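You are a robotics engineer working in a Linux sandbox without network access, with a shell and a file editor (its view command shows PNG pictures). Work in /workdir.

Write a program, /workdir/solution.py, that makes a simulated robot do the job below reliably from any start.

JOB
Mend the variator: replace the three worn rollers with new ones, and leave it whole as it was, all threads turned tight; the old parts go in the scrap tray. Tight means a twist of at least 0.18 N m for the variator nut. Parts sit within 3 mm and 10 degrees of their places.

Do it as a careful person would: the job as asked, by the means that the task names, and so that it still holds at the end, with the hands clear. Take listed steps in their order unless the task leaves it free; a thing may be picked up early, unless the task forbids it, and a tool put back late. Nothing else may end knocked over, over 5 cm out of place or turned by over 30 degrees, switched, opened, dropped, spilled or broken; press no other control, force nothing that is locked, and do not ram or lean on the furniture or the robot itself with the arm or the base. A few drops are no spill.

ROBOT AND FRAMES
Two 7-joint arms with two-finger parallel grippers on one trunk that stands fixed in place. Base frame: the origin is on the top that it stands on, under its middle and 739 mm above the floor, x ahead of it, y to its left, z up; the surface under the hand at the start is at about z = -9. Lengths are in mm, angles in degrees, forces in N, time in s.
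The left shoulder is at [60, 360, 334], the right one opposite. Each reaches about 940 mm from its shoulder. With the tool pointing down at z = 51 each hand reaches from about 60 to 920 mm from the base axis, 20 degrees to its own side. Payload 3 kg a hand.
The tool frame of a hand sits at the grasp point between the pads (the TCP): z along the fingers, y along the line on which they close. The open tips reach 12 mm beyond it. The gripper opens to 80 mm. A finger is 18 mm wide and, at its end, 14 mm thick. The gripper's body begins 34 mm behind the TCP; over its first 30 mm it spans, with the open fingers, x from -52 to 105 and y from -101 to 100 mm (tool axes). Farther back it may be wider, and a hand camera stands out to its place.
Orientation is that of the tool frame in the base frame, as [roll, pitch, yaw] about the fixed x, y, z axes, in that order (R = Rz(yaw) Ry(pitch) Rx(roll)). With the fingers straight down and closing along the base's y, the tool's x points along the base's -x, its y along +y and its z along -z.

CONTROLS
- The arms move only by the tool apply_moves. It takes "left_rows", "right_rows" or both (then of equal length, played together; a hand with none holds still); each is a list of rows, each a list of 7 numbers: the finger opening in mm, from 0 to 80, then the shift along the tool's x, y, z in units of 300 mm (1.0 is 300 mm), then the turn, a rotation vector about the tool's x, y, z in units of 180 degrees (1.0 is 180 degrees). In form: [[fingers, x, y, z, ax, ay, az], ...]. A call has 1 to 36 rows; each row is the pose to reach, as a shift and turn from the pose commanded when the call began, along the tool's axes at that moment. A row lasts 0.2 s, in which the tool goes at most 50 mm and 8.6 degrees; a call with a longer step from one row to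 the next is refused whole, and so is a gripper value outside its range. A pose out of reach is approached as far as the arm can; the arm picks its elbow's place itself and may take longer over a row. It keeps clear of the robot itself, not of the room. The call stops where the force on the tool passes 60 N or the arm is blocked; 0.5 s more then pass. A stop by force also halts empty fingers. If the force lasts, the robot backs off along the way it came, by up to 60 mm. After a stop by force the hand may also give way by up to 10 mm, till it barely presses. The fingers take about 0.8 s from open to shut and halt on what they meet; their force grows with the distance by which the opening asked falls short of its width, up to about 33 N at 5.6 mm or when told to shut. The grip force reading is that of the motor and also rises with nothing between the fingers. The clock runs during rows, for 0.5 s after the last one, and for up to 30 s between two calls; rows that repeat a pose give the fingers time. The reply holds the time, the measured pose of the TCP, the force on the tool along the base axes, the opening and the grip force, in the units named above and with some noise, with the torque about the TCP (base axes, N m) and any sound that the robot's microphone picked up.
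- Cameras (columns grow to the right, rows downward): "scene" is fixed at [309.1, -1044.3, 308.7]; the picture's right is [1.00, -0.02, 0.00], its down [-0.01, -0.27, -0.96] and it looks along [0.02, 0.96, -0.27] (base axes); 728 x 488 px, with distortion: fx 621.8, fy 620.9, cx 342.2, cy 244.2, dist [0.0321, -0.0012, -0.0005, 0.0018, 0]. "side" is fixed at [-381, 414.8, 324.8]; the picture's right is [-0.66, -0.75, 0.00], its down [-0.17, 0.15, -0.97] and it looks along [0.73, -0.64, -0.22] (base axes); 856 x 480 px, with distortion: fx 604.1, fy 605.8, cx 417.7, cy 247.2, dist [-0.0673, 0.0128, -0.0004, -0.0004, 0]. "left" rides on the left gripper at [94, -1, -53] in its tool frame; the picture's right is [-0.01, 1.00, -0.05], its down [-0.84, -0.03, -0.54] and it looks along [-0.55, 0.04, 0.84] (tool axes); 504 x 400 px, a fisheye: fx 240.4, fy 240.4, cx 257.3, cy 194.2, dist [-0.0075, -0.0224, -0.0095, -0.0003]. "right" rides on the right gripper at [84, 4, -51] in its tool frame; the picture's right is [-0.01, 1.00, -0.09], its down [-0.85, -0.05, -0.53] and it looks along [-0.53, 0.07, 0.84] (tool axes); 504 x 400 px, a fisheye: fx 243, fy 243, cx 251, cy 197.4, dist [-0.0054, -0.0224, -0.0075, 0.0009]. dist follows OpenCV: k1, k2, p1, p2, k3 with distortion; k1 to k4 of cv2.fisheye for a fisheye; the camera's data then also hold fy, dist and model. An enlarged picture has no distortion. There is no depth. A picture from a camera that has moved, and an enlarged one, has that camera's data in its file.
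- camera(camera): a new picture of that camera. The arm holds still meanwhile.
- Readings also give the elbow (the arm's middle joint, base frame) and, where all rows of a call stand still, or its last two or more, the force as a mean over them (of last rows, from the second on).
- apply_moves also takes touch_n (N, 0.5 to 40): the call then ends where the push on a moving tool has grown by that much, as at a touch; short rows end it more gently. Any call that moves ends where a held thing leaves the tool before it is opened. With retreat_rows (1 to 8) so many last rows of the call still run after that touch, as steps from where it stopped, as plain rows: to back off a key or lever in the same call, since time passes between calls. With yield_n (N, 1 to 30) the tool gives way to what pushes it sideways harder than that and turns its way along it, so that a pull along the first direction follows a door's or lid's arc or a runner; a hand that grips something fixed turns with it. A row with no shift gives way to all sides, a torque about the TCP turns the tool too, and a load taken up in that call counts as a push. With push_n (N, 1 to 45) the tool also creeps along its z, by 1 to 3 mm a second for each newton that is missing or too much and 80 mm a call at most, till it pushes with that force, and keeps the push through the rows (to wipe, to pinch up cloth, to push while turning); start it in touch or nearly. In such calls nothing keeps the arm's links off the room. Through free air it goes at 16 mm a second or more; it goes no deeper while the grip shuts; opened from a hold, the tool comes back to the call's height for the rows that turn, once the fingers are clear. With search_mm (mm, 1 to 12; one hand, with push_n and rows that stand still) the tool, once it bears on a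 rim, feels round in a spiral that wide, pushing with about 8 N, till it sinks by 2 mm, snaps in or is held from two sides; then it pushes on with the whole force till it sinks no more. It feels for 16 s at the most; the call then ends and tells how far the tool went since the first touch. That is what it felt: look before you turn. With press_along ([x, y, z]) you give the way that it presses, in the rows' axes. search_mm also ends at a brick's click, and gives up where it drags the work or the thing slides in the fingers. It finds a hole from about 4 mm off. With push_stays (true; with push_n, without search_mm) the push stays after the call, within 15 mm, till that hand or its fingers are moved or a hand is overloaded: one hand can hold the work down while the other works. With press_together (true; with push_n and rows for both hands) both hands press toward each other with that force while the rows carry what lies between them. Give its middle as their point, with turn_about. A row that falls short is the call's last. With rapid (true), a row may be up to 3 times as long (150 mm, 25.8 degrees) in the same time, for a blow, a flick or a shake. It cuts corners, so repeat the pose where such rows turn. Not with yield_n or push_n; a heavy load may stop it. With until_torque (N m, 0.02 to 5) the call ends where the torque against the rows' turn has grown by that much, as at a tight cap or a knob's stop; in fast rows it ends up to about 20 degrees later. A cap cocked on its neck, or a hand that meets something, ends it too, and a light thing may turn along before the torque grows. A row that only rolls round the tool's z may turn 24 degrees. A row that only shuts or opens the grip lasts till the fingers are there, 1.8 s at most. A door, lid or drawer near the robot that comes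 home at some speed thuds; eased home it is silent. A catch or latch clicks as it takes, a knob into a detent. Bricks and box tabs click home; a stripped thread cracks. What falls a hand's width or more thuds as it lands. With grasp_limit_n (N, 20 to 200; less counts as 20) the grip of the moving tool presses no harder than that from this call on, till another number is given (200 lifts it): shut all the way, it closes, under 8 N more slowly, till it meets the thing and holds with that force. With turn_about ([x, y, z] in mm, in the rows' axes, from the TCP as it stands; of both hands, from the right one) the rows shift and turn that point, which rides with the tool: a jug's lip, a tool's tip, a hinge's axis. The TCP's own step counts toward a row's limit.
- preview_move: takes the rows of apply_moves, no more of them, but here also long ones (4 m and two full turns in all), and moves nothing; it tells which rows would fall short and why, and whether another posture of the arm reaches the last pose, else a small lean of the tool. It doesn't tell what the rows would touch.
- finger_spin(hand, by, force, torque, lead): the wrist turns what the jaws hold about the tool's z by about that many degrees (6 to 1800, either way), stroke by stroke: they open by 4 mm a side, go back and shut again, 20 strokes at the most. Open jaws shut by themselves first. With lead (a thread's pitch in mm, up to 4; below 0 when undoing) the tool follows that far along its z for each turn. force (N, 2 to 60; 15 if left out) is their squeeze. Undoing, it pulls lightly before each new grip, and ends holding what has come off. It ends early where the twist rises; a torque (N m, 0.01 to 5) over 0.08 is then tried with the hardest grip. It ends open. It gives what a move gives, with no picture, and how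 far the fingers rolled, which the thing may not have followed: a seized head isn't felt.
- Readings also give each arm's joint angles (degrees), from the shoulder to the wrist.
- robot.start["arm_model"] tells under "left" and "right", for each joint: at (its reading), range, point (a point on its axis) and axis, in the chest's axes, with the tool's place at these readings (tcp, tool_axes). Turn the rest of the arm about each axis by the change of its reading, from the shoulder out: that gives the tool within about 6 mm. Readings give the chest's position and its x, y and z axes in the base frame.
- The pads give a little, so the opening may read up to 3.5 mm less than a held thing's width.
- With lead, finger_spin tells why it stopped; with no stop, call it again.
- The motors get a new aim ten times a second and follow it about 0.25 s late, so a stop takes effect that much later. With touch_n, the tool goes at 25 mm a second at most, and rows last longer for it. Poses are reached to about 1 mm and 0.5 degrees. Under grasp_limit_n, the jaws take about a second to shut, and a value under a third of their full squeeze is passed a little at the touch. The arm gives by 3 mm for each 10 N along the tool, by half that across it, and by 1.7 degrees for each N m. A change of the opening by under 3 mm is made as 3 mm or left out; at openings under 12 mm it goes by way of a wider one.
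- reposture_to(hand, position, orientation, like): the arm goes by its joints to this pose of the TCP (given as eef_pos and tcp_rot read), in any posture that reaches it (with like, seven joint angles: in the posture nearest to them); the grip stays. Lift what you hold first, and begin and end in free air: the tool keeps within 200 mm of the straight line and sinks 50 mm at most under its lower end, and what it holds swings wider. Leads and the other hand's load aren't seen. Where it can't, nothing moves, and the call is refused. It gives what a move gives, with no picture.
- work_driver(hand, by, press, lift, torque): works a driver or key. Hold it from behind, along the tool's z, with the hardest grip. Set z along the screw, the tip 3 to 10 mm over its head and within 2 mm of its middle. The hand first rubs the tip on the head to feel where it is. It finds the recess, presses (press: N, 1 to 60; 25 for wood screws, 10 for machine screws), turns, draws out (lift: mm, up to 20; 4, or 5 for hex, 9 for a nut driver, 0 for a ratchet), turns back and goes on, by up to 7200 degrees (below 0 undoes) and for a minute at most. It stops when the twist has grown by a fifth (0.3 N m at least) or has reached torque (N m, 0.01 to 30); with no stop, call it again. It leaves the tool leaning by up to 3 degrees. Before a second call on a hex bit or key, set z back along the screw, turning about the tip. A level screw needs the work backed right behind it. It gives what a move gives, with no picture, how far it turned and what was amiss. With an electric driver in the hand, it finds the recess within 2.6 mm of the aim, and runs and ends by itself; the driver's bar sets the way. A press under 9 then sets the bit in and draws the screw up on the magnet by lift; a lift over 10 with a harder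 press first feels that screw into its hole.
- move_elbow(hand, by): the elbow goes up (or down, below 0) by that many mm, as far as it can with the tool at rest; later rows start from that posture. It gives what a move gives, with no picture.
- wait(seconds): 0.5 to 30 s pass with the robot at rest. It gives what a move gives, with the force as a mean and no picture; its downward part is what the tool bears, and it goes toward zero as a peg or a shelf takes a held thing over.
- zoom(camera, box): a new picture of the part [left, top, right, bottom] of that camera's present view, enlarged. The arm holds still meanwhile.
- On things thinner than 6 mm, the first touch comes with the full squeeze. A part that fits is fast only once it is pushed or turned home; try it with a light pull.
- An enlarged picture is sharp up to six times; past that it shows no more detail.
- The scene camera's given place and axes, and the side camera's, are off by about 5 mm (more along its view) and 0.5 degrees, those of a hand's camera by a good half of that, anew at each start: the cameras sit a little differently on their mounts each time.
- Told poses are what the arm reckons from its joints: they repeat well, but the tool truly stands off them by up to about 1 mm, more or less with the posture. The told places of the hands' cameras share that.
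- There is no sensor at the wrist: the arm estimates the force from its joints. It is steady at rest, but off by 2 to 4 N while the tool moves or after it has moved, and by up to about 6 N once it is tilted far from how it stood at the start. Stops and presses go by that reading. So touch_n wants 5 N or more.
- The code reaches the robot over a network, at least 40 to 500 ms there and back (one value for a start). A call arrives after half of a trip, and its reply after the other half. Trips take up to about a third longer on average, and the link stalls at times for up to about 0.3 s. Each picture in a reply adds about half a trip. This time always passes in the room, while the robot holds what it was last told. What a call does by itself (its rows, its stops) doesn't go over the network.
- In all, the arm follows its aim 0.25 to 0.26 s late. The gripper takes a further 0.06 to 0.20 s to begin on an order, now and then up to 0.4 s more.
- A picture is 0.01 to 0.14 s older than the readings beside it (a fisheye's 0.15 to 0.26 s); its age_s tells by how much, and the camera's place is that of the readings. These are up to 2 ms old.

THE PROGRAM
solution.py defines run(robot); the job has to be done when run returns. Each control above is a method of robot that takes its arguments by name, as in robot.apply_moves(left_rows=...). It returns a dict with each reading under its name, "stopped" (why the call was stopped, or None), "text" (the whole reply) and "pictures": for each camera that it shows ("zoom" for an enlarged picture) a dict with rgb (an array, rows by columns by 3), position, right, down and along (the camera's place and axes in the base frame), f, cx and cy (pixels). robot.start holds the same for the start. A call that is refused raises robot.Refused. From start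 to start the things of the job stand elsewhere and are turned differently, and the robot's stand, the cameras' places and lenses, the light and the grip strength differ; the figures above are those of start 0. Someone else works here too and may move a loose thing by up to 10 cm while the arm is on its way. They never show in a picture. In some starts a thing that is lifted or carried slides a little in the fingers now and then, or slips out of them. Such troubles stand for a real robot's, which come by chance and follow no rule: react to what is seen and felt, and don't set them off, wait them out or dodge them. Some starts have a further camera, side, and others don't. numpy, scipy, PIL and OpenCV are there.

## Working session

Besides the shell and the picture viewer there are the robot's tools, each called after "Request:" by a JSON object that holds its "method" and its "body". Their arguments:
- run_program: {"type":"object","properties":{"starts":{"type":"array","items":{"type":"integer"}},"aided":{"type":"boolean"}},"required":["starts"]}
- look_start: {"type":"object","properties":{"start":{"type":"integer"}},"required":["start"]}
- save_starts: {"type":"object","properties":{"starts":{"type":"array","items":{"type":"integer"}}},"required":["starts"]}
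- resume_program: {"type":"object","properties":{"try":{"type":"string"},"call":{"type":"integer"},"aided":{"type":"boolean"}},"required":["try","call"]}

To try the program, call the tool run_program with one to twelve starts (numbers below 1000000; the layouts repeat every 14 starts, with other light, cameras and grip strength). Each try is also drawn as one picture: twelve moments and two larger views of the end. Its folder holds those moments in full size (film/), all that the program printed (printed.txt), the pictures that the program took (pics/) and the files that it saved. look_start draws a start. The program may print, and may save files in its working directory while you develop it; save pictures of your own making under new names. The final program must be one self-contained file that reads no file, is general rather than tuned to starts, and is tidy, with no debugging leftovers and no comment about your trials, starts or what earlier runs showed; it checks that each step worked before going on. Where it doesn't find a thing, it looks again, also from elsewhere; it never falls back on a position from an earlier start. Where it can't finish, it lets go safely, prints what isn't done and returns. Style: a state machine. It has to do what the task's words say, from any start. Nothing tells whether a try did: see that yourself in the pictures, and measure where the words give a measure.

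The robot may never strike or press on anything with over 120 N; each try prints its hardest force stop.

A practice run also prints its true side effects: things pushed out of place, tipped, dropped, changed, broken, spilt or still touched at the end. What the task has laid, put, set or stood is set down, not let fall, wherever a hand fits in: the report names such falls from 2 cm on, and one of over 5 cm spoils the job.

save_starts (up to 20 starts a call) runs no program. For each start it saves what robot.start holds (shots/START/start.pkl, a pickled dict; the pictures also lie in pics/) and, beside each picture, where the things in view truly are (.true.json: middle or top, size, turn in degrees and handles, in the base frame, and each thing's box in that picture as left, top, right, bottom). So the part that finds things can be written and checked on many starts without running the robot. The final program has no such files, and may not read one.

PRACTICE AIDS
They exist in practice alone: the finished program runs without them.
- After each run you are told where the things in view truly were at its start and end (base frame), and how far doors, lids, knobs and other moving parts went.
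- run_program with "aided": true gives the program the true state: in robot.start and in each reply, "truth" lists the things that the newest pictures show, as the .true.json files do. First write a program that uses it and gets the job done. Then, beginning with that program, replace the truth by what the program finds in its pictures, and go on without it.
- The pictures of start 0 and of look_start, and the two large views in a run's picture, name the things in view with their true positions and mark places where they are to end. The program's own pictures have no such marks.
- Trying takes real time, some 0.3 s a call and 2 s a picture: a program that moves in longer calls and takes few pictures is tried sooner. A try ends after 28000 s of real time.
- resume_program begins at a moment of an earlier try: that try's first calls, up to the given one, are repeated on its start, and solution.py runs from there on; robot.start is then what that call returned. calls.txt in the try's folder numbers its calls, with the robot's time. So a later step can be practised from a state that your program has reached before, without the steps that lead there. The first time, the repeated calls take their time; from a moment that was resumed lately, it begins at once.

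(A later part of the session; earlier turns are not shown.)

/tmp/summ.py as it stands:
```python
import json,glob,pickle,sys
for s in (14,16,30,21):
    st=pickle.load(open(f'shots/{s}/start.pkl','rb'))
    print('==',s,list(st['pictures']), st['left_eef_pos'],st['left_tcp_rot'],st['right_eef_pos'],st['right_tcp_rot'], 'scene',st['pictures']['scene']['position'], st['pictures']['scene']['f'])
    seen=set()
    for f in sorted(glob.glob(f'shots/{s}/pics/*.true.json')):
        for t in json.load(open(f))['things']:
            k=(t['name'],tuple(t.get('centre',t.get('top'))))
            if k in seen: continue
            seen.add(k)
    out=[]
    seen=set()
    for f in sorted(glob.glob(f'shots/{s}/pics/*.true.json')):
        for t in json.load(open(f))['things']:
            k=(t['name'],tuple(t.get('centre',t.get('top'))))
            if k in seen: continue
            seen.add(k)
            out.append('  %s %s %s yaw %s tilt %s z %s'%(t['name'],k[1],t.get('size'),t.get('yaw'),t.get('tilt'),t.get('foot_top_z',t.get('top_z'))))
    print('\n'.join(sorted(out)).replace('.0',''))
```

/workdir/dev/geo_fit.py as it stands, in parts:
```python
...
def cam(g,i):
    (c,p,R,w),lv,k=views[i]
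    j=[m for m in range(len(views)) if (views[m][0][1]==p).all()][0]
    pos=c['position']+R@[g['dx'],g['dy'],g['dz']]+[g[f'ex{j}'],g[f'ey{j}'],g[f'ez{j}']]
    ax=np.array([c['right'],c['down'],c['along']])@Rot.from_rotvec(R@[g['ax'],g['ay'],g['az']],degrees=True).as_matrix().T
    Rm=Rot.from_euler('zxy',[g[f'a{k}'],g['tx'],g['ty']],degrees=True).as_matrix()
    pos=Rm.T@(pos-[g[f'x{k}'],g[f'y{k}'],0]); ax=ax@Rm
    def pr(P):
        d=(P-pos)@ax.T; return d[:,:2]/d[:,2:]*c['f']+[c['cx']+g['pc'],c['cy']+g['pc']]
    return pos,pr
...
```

View /tmp/m.jpg

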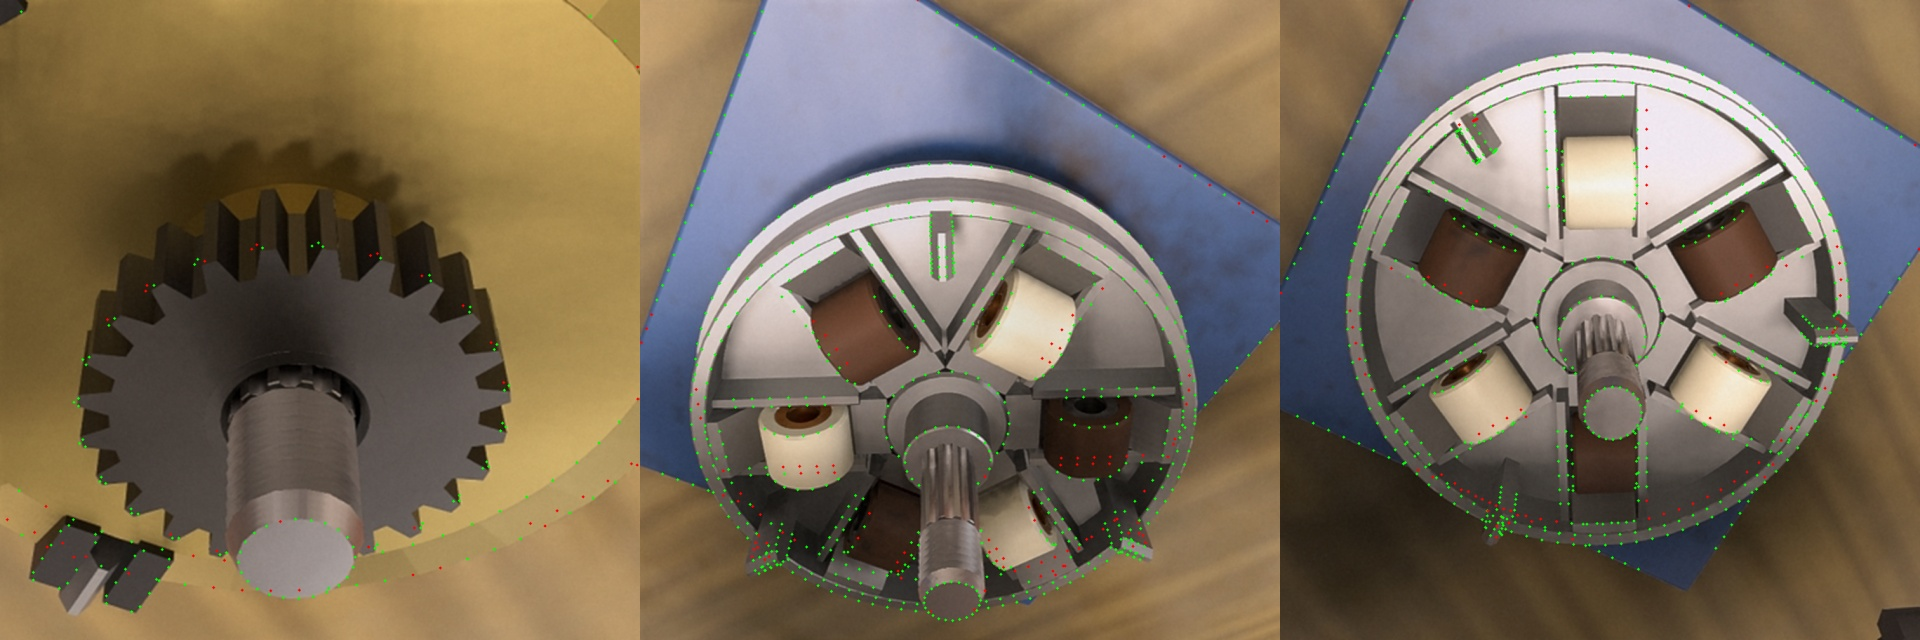

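Request:
{"method": "save_starts", "body": {"starts": [14,16,30,21]}}

```text
shots/14: start.pkl, pics/000_scene.true.json, pics/000_right.true.json, pics/000_left.true.json, pics/000_side.true.json
shots/16: start.pkl, pics/000_scene.true.json, pics/000_right.true.json, pics/000_left.true.json, pics/000_side.true.json
shots/30: start.pkl, pics/000_scene.true.json, pics/000_right.true.json, pics/000_left.true.json, pics/000_side.true.json
shots/21: start.pkl, pics/000_scene.true.json, pics/000_right.true.json, pics/000_left.true.json, pics/000_side.true.json
```

```bash
cd /workdir; sed -i 's/for s in range(14)/for s in (14,16,30,21)/' /tmp/summ.py; python3 /tmp/summ.py | grep -E '==|pulley|roller|tray.*tilt 0|nut' | cut -c1-110
```

```text
== 14 ['scene', 'right', 'left', 'side'] [485.1, 2.0, 342.6] [180.0, 0.0, -179.9] [541.7, -402.3, 276.9] [180.
  blue roller board (329, 138, 0) [213, 222, 19] yaw -76 tilt 0 z [-9, 10]
  cream roller (227, 211, 9) [19, 19, 14] yaw -3 tilt 90 z [-1, 19]
  cream roller (228, 159, 9) [19, 19, 14] yaw -160 tilt 90 z [-1, 19]
  cream roller (242, -152, 35) [19, 19, 14] yaw -48 tilt 90 z [25, 45]
  cream roller (243, 121, 9) [19, 19, 14] yaw -177 tilt 90 z [-1, 19]
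  scrap tray (370, -458, 7) [156, 119, 33] yaw -103 tilt 0 z [-9, 24]
  variator nut (221, -129, 76) [18, 21, 9] yaw -48 tilt 0 z [72, 81]
  variator pulley (221, -129, 37) [145, 145, 92] yaw -48 tilt 0 z [-9, 83]
== 16 ['scene', 'right', 'left', 'side'] [552.0, -93.2, 291.1] [180.0, 0.0, 180.0] [448.9, -499.4, 325.5] [-17
  blue roller board (329, 47, 2) [206, 215, 19] yaw -83 tilt 0 z [-7, 11]
  cream roller (242, 112, 10) [19, 19, 14] yaw -173 tilt 90 z [1, 20]
  cream roller (247, 66, 10) [19, 19, 14] yaw -173 tilt 90 z [1, 20]
  cream roller (249, 37, 10) [19, 19, 14] yaw -163 tilt 90 z [1, 20]
  scrap tray (380, -498, 9) [151, 120, 34] yaw -93 tilt 0 z [-7, 26]
  variator nut (303, -273, 75) [18, 20, 9] yaw -140 tilt 0 z [71, 80]
  variator pulley (303, -273, 37) [140, 140, 89] yaw -140 tilt 0 z [-7, 82]
== 30 ['scene', 'right', 'left', 'side'] [551.4, -93.8, 290.5] [179.9, -0.1, -180.0] [337.9, -399.6, 313.2] [-
  blue roller board (330, 47, 2) [206, 215, 19] yaw -83 tilt 0 z [-7, 11]
  cream roller (242, 112, 10) [19, 19, 14] yaw -173 tilt 90 z [1, 20]
  cream roller (247, 66, 10) [19, 19, 14] yaw -173 tilt 90 z [1, 20]
  cream roller (249, 37, 10) [19, 19, 14] yaw -163 tilt 90 z [1, 20]
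  cream roller (280, -293, 36) [19, 19, 14] yaw -140 tilt 90 z [26, 45]
  scrap tray (380, -498, 9) [151, 120, 34] yaw -93 tilt 0 z [-7, 26]
  variator nut (303, -273, 75) [18, 20, 9] yaw -140 tilt 0 z [71, 80]
  variator pulley (303, -273, 37) [140, 140, 89] yaw -140 tilt 0 z [-7, 82]
  worn roller (309, -304, 36) [19, 19, 14] yaw -80 tilt 90 z [26, 45]
== 21 ['scene', 'right', 'left', 'side'] [558.2, -46.4, 244.5] [-180.0, 0.1, -180.0] [388.4, -572.1, 335.6] [1
  blue roller board (286, 143, 4) [205, 215, 19] yaw -85 tilt 0 z [-5, 14]
  cream roller (200, 210, 13) [19, 19, 14] yaw -175 tilt 90 z [4, 22]
  cream roller (208, 117, 13) [19, 19, 14] yaw -174 tilt 90 z [4, 22]
  cream roller (210, 148, 13) [19, 19, 14] yaw 177 tilt 90 z [4, 22]
  scrap tray (404, -445, 13) [153, 123, 35] yaw -87 tilt 0 z [-5, 30]
  variator nut (217, -245, 78) [18, 20, 9] yaw -72 tilt 0 z [73, 82]
  variator pulley (217, -245, 40) [140, 140, 89] yaw -72 tilt 0 z [-5, 84]
```

```bash
cd /workdir; df -h . | tail -1
cat > dev/p1_vision.py <<'E'
"""Mends a variator.

The left hand takes off the nut, washer, gear and ramp plate and lays them on the roller
board, swaps the worn rollers for new ones, stacks the parts again and tightens the nut.
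Things are found with the hand cameras: roughly by colour, then by fitting their edges.
Lengths are in mm and angles in degrees.
"""
import itertools
import math
from collections import Counter
from dataclasses import dataclass

import cv2
import numpy as np
from scipy.optimize import least_squares
from scipy.spatial.transform import Rotation


# ------------------------------------------------------------------------------ geometry

UP = np.array([0.0, 0.0, 1.0])


def about(axis, angle):
    return Rotation.from_euler(axis, angle, degrees=True).as_matrix()


def from_vector(vector):
    return Rotation.from_rotvec(vector, degrees=True).as_matrix()


def to_vector(matrix):
    return Rotation.from_matrix(matrix).as_rotvec(degrees=True)


def heading(vector):
    return math.degrees(math.atan2(vector[1], vector[0]))


def nearest_turn(angle, wanted, period=360.0):
    """The angle plus as many periods as bring it nearest to the wanted one."""
    return angle + period * round((wanted - angle) / period)


def apart(a, b):
    """Level distance between two points."""
    return math.hypot(a[0] - b[0], a[1] - b[1])


class Pose:
    """A frame: its origin p, and its axes as the columns of R."""

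    def __init__(self, p=(0, 0, 0), R=None):
        self.p = np.array(p, float)
        self.R = np.eye(3) if R is None else R

    def __matmul__(self, other):
        return Pose(self.p + self.R @ other.p, self.R @ other.R)

    def inverse(self):
        return Pose(-self.R.T @ self.p, self.R.T)

    def place(self, points):
        return np.asarray(points, float) @ self.R.T + self.p

    def shifted(self, shift):
        return Pose(self.p + shift, self.R)

    def raised(self, height):
        return self.shifted(UP * height)

    def at_height(self, z):
        return self.raised(z - self.p[2])

    def turned(self, axis, angle):
        return Pose(self.p, self.R @ about(axis, angle))

    def levelled(self):
        return Pose(self.p, about("z", self.yaw))

    @property
    def yaw(self):
        return heading((self.R[0, 0] + self.R[1, 1], self.R[1, 0] - self.R[0, 1]))

    @property
    def tilt(self):
        return math.degrees(math.acos(np.clip(self.R[2, 2], -1, 1)))


# ------------------------------------------------------------------ the variator's design

def circle(radius, z, count):
    """Points on a level circle, and the tangents there."""
    a = np.arange(count) * 2 * math.pi / count
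    return (np.c_[radius * np.cos(a), radius * np.sin(a), np.full(count, z)],
            np.c_[-np.sin(a), np.cos(a), np.zeros(count)])


def lines(start, end, count, angles, mirrored=False):
    """Points and tangents of a line that repeats at these angles about z."""
    start, span = np.array(start, float), np.subtract(end, start)
    points = start + span * ((np.arange(count)[:, None] + 0.5) / count)
    tangents = np.tile(span / np.linalg.norm(span), (count, 1))
    copies = [about("z", angle) @ np.diag([1, side, 1])
              for angle in angles for side in ((1, -1) if mirrored else (1,))]
    return np.vstack([points @ c.T for c in copies]), np.vstack([tangents @ c.T for c in copies])


def drum(radius, bottom, top):
    """Points that outline a cylinder on the z axis."""
    return np.vstack([circle(radius, bottom, 16)[0], circle(radius, top, 16)[0]])


class Shape:
    """A thing's edges, and the cylinders (radius, bottom, top) on its axis that hide them.

    A tube is a cylinder whose outline counts as an edge too.
    """

    def __init__(self, scale, curves, solids=(), tube=None):
        self.points = scale * np.vstack([curve[0] for curve in curves])
        self.tangents = np.vstack([curve[1] for curve in curves])
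        self.solids = scale * np.array(solids, float).reshape(-1, 3)
        self.tube = None if tube is None else scale * np.array(tube)

    def seen_from(self, eye):
        """The edge points, and their tangents, that an eye at this place can see."""
        rays = eye - self.points
        rise = np.where(np.abs(rays[:, 2]) < 1e-6, 1e-6, rays[:, 2])
        closest = -(self.points * rays)[:, :2].sum(1) / ((rays[:, :2] ** 2).sum(1) + 1e-9)
        seen = np.ones(len(rays), bool)
        for radius, bottom, top in self.solids:
            ends = (np.array([[bottom], [top]]) - self.points[:, 2]) / rise
            enter, leave = np.maximum(ends.min(0), 0), ends.max(0)
            inner = self.points + np.minimum(np.maximum(closest, enter), leave)[:, None] * rays
            seen &= (leave <= enter) | (np.hypot(inner[:, 0], inner[:, 1]) > radius)
        curves = [(self.points[seen], self.tangents[seen])]
        if self.tube is not None and apart(eye, (0, 0)) > 3 * self.tube[0]:
            radius, bottom, top = self.tube
            side = math.degrees(math.acos(radius / apart(eye, (0, 0))))
            curves.append(lines((radius, 0, bottom), (radius, 0, top), 12,
                                (heading(eye) - side, heading(eye) + side)))
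        return np.vstack([c[0] for c in curves]), np.vstack([c[1] for c in curves])


@dataclass
class Part:
    """A part that is stacked on the shaft. Its frame sits in the middle of its underside."""
    name: str
    shape: Shape
    period: float   # the turn after which it looks the same
    seat: float     # height of its underside over the variator's foot
    height: float
    radius: float
    width: float    # across the faces that are gripped
    tips: float     # height of the finger tips over its underside in a grip


STACK = ("plate", "gear", "washer", "nut")
SEATS = (0, 60, 120, 180, 240, 300)
POSTS = (30, 150, 270)
LYING = about("x", -90)


class Design:
    """The variator's dimensions at a given scale. Its frame sits on the table, under the shaft."""

    def __init__(self, scale):
        self.scale = scale
        self.shaft_top, self.radius = 92.3 * scale, 58.8 * scale
        self.post_radius, self.post_top = 45.0 * scale, 59.5 * scale
        self.roller_radius, self.roller_length = 9.7 * scale, 14.6 * scale
        self.board_height = 8.4 * scale

        def plate(z):
            top = z + 7.45
            return [circle(51.15, z + 2.45, 72), circle(42.1, z + 5.75, 60),
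                    lines((41, 6.85, top), (51.3, 6.85, top), 6, POSTS, True),
                    lines((41, 2.5, top), (51.3, 2.5, top), 4, POSTS, True),
                    lines((41, 2.5, top), (41, 6.85, top), 3, POSTS, True)]

        def part(name, curves, solids, period, *sizes):
            return Part(name, Shape(scale, curves, solids), period, *(scale * s for s in sizes))

        teeth = range(0, 360, 15)
        self.parts = {p.name: p for p in (
            part("plate", plate(0) + [circle(13.6, 16.0, 30), circle(6.9, 16.1, 20)],
                 [(13.1, 6, 15.7)], 120, 51.0, 16.2, 51.5, 27.3, 7.3),
            part("gear", [lines((19.3, 0.75, 8.6), (16.4, 1.6, 8.6), 2, teeth, True),
                          lines((19.3, -0.5, 8.6), (19.3, 0.5, 8.6), 1, teeth),
                          circle(6.9, 8.5, 36)], [], 15, 67.2, 8.6, 19.3, 38.6, 1.2),
            part("washer", [circle(13.6, 4.8, 56), circle(6.9, 4.8, 32)],
                 [], 360, 75.8, 4.9, 13.7, 27.2, 0.7),
            part("nut", [lines((9.34, -5, 9.65), (9.34, 5, 9.65), 9, SEATS),
                         circle(6.2, 9.65, 32)], [], 60, 80.7, 9.65, 10.8, 18.7, 1.8))}

        ends = [circle(radius, side * z, count) for side in (-1, 1)
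                for radius, z, count in ((9.4, 7.0, 40), (6.2, 7.3, 16))]
        self.roller = Shape(scale, ends, [(9.35, -6.95, 6.95)], (9.7, -6, 6))

        body = [lines((72.4, -68, 10.5), (72.4, 68, 10.5), 32, (0, 90, 180, 270)),
                circle(58.8, 34.0, 72), circle(55.8, 47.7, 72), circle(53.05, 47.7, 72),
                circle(4.84, 92.3, 24)]
        solids = [(58, 31, 33.5), (5.8, 50, 90)]
        inside = [circle(9.37, 53.5, 20), lines((50, -7, 47.2), (50, 7, 47.2), 3, SEATS),
                  lines((26, 8.65, 42.8), (48, 8.65, 42.8), 5, SEATS, True),
                  lines((26, 10.75, 42.8), (48, 10.75, 42.8), 5, SEATS, True),
                  lines((45, 2, 57.5), (52.15, 2, 57.5), 4, POSTS, True),
                  lines((45, 2, 49), (45, 2, 57.5), 3, POSTS, True),
                  lines((52.15, 2, 49), (52.15, 2, 57.5), 3, POSTS, True)]
        self.variator = [Shape(scale, body + inside, solids + [(55.3, 31, 41), (9.1, 40, 53)])]
        solids += [(55.3, 31, 47.2), (50.5, 51, 53), (41.5, 51, 56.3)]
        for name in STACK:
            p = self.parts[name]
            solids.append((p.width / 2 / scale, p.seat / scale, (p.seat + p.height) / scale))
            self.variator.append(Shape(scale, body + plate(51.0), solids))

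    def seat(self, angle):
        """The pose of a roller in the seat at this angle. A roller's z is its axis."""
        return Pose(R=about("z", angle)) @ Pose(self.scale * np.array([31.8, 0, 44.1]), LYING)


# ------------------------------------------------------------------------------ pictures

FINGER_TIP, FINGER_HALF_WIDTH, FINGER_THICKNESS = 12.2, 9.0, 14.0


def project(lens, points):
    """Pixels of points that are given in a camera's frame."""
    flat, depth = points[..., :2], points[..., 2:]
    if lens.get("model") == "fisheye":
        radius = np.linalg.norm(flat, axis=-1, keepdims=True) + 1e-9
        angle = np.minimum(np.arctan2(radius, depth), 1.3)
        bend = 1 + sum(k * angle ** (2 * i + 2) for i, k in enumerate(lens["dist"]))
        flat = flat / radius * angle * bend
    else:
        flat = flat / np.maximum(depth, 1.0)
    return flat * (lens["f"], lens.get("fy", lens["f"])) + (lens["cx"], lens["cy"])


def camera_pose(picture):
    axes = np.column_stack([picture["right"], picture["down"], picture["along"]])
    return Pose(picture["position"], Rotation.from_matrix(axes).as_matrix())


def sample(image, pixels, method=cv2.INTER_LINEAR, border=cv2.BORDER_REPLICATE):
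    pixels = pixels.astype(np.float32)
    return cv2.remap(image, pixels[..., 0], pixels[..., 1], method, borderMode=border)


def edge_field(tone):
    """For each pixel the doubled direction across its edge, as a complex number up to 1 long."""
    slope = (cv2.Sobel(tone, -1, 1, 0) + 1j * cv2.Sobel(tone, -1, 0, 1)) / 8
    doubled = (slope ** 2).sum(2)
    return doubled / (np.abs(doubled) + 0.009 ** 2)


class View:
    """A hand camera's picture, with the poses of camera and tool and the pixels that count."""

    def __init__(self, picture, camera, tool, opening):
        self.picture, self.camera, self.tool = picture, camera, tool
        self.rgb = np.asarray(picture["rgb"], np.float32)
        self.tone = cv2.GaussianBlur(np.sqrt(self.rgb / 255), (0, 0), 0.9)
        self.open = np.zeros(self.rgb.shape[:2], np.uint8)
        self.open[3:-3, 3:-3] = 1
        half = opening / 2
        for side in (1, -1):
            for outline in (((-0.5, -8), (15, -8), (-0.5, 12.5), (15, 12.5)),
                            ((4, -6), (17, -6), (10, -36), (29, -36))):
                self.hide(tool.place([(x, side * (half + y), z)
                                      for y, z in outline for x in (-10, 10)]))
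        self.hide(tool.place(list(itertools.product((-25, 25), range(-100, 101, 25), (-33, -60)))))

    def hide(self, points):
        hull = cv2.convexHull(np.clip(self.pixels(points), -9000, 9000).astype(np.int32))
        cv2.fillConvexPoly(self.open, hull, 0)

    def pixels(self, points):
        return project(self.picture, self.camera.inverse().place(points))

    def shows(self, pixels):
        return sample(self.open, pixels, cv2.INTER_NEAREST, cv2.BORDER_CONSTANT) > 0

    def colour(self, points):
        """The median colour at these points, or None if they are hidden."""
        pixels = self.pixels(points)[None]
        colours = sample(self.rgb, pixels)[self.shows(pixels)]
        return np.median(colours, axis=0) if len(colours) else None

    def edges(self, shape, pose):
        """A shape's visible edge points, their tangents, their pixels and the normals there."""
        points, tangents = shape.seen_from(pose.inverse().place(self.camera.p))
        pixels = self.pixels(pose.place(points))
        along = self.pixels(pose.place(points + 0.1 * tangents)) - pixels
        normals = along[:, ::-1] * (-1, 1) / (np.linalg.norm(along, axis=1, keepdims=True) + 1e-9)
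        shown = self.shows(pixels[None])[0]
        return points[shown], tangents[shown], pixels[shown], normals[shown]


class Chart:
    """A square patch of a view, redrawn to scale on the x-y plane of a frame."""

    def __init__(self, view, frame, half, cell):
        self.frame, self.cell, self.middle = frame, cell, math.ceil(half / cell)
        self.points = self.point(*np.indices((2 * self.middle + 1,) * 2))
        pixels = view.pixels(self.points)
        self.rgb, self.open = sample(view.rgb, pixels), view.shows(pixels)
        self.tone = cv2.GaussianBlur(sample(view.tone, pixels), (0, 0), 0.6)

    def point(self, row, column):
        cells = np.stack([column - self.middle, row - self.middle, 0 * row], -1)
        return self.frame.place(cells * self.cell)


# ------------------------------------------------------------------------ finding things

def ramp(values, low, high):
    return np.clip((values - low) / (high - low), 0, 1).astype(np.float32)


def tint(rgb, channel, other):
    return np.log((rgb[..., channel] + 4) / (rgb[..., other] + 4))


def blueness(rgb):
    return ramp(tint(rgb, 2, 0), -0.05, 0.2)


def redness(rgb):
    return ramp(tint(rgb, 0, 1), 0.6, 0.95)


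def peaks(scores, count, spacing):
    """The rows and columns of the highest scores that lie this many cells apart."""
    scores = scores.astype(np.float32)
    for _ in range(count):
        row, column = np.unravel_index(scores.argmax(), scores.shape)
        yield row, column
        cv2.circle(scores, (int(column), int(row)), int(spacing), -9, -1)


def find_slabs(view, middle, half, colour, size, hole=0.0, count=1):
    """Rectangles of a colour, with a round thing on them if a hole is given: (score, pose)."""
    chart = Chart(view, Pose(middle), half, 2.5)
    coloured = colour(chart.rgb) * chart.open
    shown = chart.open.astype(np.float32)
    reach = int(math.hypot(*size) / 2 / chart.cell) + 10
    y, x = (np.indices((2 * reach + 1,) * 2) - reach) * chart.cell

    def share(region, least):
        kernel = region.astype(np.float32) / region.sum()
        sums = [cv2.filter2D(a, -1, kernel, borderType=cv2.BORDER_CONSTANT)
                for a in (coloured, shown)]
        return sums[0] / np.maximum(sums[1], least)

    core = share(np.hypot(x, y) < 0.7 * hole, 0.3) if hole else 0
    yaws = range(0, 90 if size[0] == size[1] else 180, 3)
    scores = []
    for yaw in yaws:
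        c, s = math.cos(math.radians(yaw)), math.sin(math.radians(yaw))
        beyond = np.maximum(abs(c * x + s * y) - size[0] / 2, abs(c * y - s * x) - size[1] / 2)
        scores.append(share((beyond < 0) & (np.hypot(x, y) >= hole), 0.7)
                      - share((beyond > 0) & (beyond < 16), 0.3) - core)
    best, turn = np.max(scores, 0), np.argmax(scores, 0)
    return [(best[cell], Pose(chart.point(*cell), about("z", yaws[turn[cell]])))
            for cell in peaks(best, count, 30)]


def search(view, shape, guesses, radius, cell, count=1):
    """Slides each guessed pose over the level within a radius; gives the best-matching poses."""
    middle = guesses[0].place(shape.points).mean(0)
    extent = 1.6 * np.linalg.norm(guesses[0].place(shape.points) - middle, axis=1).max() + 10
    chart = Chart(view, Pose(middle), radius + extent, cell)
    field = (edge_field(chart.tone) * chart.open).astype(np.complex64)
    span = int(radius / cell)
    eye = view.camera.p

    def on_chart(points):
        landed = eye + (points - eye) * ((middle[2] - eye[2]) / (points[:, 2:] - eye[2]))
        return (landed - middle)[:, :2] / cell + chart.middle

    scores = []
    for guess in guesses:
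        points, tangents = shape.seen_from(guess.inverse().place(eye))
        spots = on_chart(guess.place(points))
        along = (on_chart(guess.place(points + 0.1 * tangents)) - spots) @ (1, 1j)
        wanted = (-np.exp(-2j * np.angle(along))).astype(np.complex64)
        total = np.zeros((2 * span + 1,) * 2, np.float32)
        for (x, y), direction in zip(np.rint(spots).astype(int), wanted):
            if span <= min(x, y) and max(x, y) < len(field) - span:
                total += (field[y - span:y + span + 1, x - span:x + span + 1] * direction).real
        scores.append(total / len(points))
    best, which = np.max(scores, 0), np.argmax(scores, 0)
    return [guesses[which[row, column]].shifted(cell * np.array([column - span, row - span, 0]))
            for row, column in peaks(best, count, 2 / cell)]


def edge_offsets(view, pixels, normals, reach):
    """How far along each normal the nearest clear edge lies, in pixels, and how clear it is."""
    steps = np.arange(-math.ceil(reach) - 1, math.ceil(reach) + 1.1, 0.5)
    line = pixels[:, None] + steps[:, None] * normals[:, None]
    sideways = (normals[:, ::-1] * (-1, 1))[:, None]
    profile = sum(sample(view.tone, line + k * sideways, cv2.INTER_CUBIC) for k in (-1.5, 0, 1.5))
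    slope = np.linalg.norm(profile[:, 2:] - profile[:, :-2], axis=2) / 3
    before, here, after, steps = slope[:, :-2], slope[:, 1:-1], slope[:, 2:], steps[2:-2]
    merit = here * (here > before) * (here >= after) * np.exp(-(steps / reach) ** 2)
    best = np.arange(len(pixels)), merit.argmax(1)
    curve = np.minimum(before[best] - 2 * here[best] + after[best], -1e-9)
    offsets = steps[best[1]] + np.clip(0.25 * (before[best] - after[best]) / curve, -0.3, 0.3)
    return offsets, ramp(merit[best], 0.004, 0.02)


def refine(view, shape, pose, spread, axes=None):
    """Fits a shape's edges to a view: (the share of them that is seen, the pose).

    spread tells how far the pose may be off along and about each of the given axes.
    """
    axes = np.eye(3) if axes is None else axes
    pivot = pose.place(shape.points).mean(0)
    stiffness = np.diag(1 / np.array(spread, float) ** 2)
    per_mm = view.picture["f"] / max(view.camera.inverse().place(pivot)[2], 1.0)

    def moved(change):
        turn = from_vector(axes @ change[3:])
        return Pose(pivot + axes @ change[:3] + turn @ (pose.p - pivot), turn @ pose.R)

    change = np.zeros(6)
    for reach in (2.0, 1.4, 1.0, 0.7, 0.5, 0.4):
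        points, _, pixels, normals = view.edges(shape, moved(change))
        if len(points) < 20:
            return 0.0, pose
        reach = max(reach * per_mm, 1.5)
        offsets, clear = edge_offsets(view, pixels, normals, reach)

        def misses(trial):
            return ((view.pixels(moved(trial).place(points)) - pixels) * normals).sum(1) - offsets

        for _ in range(3):
            miss = misses(change)
            slopes = np.column_stack([(misses(change + d) - miss) * 100 for d in np.eye(6) / 100])
            weighted = slopes.T * clear / (1 + (3 * miss / reach) ** 2) / (0.3 * per_mm) ** 2
            change = change - np.linalg.solve(weighted @ slopes + stiffness,
                                              weighted @ miss + stiffness @ change)
    points, _, pixels, normals = view.edges(shape, moved(change))
    if len(points) < 20:
        return 0.0, pose
    columns, rows = np.rint(pixels).astype(int).T
    agreement = edge_field(view.tone)[rows, columns] * np.conj(normals @ (1, 1j)) ** 2
    return float(agreement.real.mean()), moved(change)


def match(view, shape, guesses, radius, spread, axes=None, cell=0.4):
    """The best fit of a shape near any of the guessed poses: (score, pose)."""
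    fits = [refine(view, shape, pose, spread, axes)
            for pose in search(view, shape, guesses, radius, cell, count=3)]
    return max(fits, key=lambda fit: fit[0])


def calibrate(mount, sightings):
    """The camera's true mount and the variator's scale and pose, from views all round it.

    Each sighting is a view, and the pose in it of the design at scale 1.
    """
    tip = Pose(UP * Design(1.0).shaft_top)
    first = sightings[0][1] @ tip

    def unpack(v):
        return (Pose(mount.p + v[:3], from_vector(v[3:6]) @ mount.R), 1 + v[6],
                Pose(first.p + v[7:10], from_vector(v[10:]) @ first.R))

    def misses(v):
        true_mount, scale, top = unpack(v)
        rows = [v[:3] / 3.0, v[3:6] / 0.3]
        for view, pose in sightings:
            seen = view.camera.inverse() @ pose @ tip
            seen = view.tool @ true_mount @ Pose(scale * seen.p, seen.R)
            rows += [(seen.p - top.p) / 0.3, to_vector(seen.R @ top.R.T) / 0.15]
        return np.concatenate(rows)

    true_mount, scale, top = unpack(least_squares(misses, np.zeros(13), loss="soft_l1").x)
    return true_mount, scale, top.levelled().raised(-scale * tip.p[2])
E
```

```text
/dev/vda        252G  1.6G   80G   2% /
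```

```bash
cd /workdir && ls -la . dev runs && wc -l dev/*.py
```

```text
.:
total 36
drwxr-xr-x  7 agent agent 4096 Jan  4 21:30 .
drwxr-xr-x 22 root  root  4096 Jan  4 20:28 ..
drwxr-xr-x  2 agent agent 4096 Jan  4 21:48 dev
drwxr-xr-x  2 agent agent 4096 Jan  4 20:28 pics
drwxr-xr-x  9 agent agent 4096 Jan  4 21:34 runs
drwxr-xr-x 20 agent agent 4096 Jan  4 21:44 shots
-rw-r--r--  1 agent agent 3683 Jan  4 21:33 solution.py
drwxr-xr-x  3 agent agent 4096 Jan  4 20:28 start0

dev:
total 52
drwxr-xr-x 2 agent agent  4096 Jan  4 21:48 .
drwxr-xr-x 7 agent agent  4096 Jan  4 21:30 ..
-rw-r--r-- 1 agent agent  2003 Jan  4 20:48 base.py
-rw-r--r-- 1 agent agent  7471 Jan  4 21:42 geo_fit.py
-rw-r--r-- 1 agent agent   806 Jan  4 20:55 mont.py
-rw-r--r-- 1 agent agent 21057 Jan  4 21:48 p1_vision.py
-rw-r--r-- 1 agent agent   921 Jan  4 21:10 vis0.py

runs:
total 36
drwxr-xr-x 9 agent agent 4096 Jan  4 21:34 .
drwxr-xr-x 7 agent agent 4096 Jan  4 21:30 ..
drwxr-xr-x 4 agent agent 4096 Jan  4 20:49 002_start0
drwxr-xr-x 4 agent agent 4096 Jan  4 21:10 003_start0
drwxr-xr-x 4 agent agent 4096 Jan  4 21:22 004_start0
drwxr-xr-x 4 agent agent 4096 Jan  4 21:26 005_start0
drwxr-xr-x 4 agent agent 4096 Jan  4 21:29 006_start0
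drwxr-xr-x 4 agent agent 4096 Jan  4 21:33 007_start0
drwxr-xr-x 4 agent agent 4096 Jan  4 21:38 008_start0
   37 dev/base.py
  101 dev/geo_fit.py
   13 dev/mont.py
  482 dev/p1_vision.py
   17 dev/vis0.py
  650 total
```

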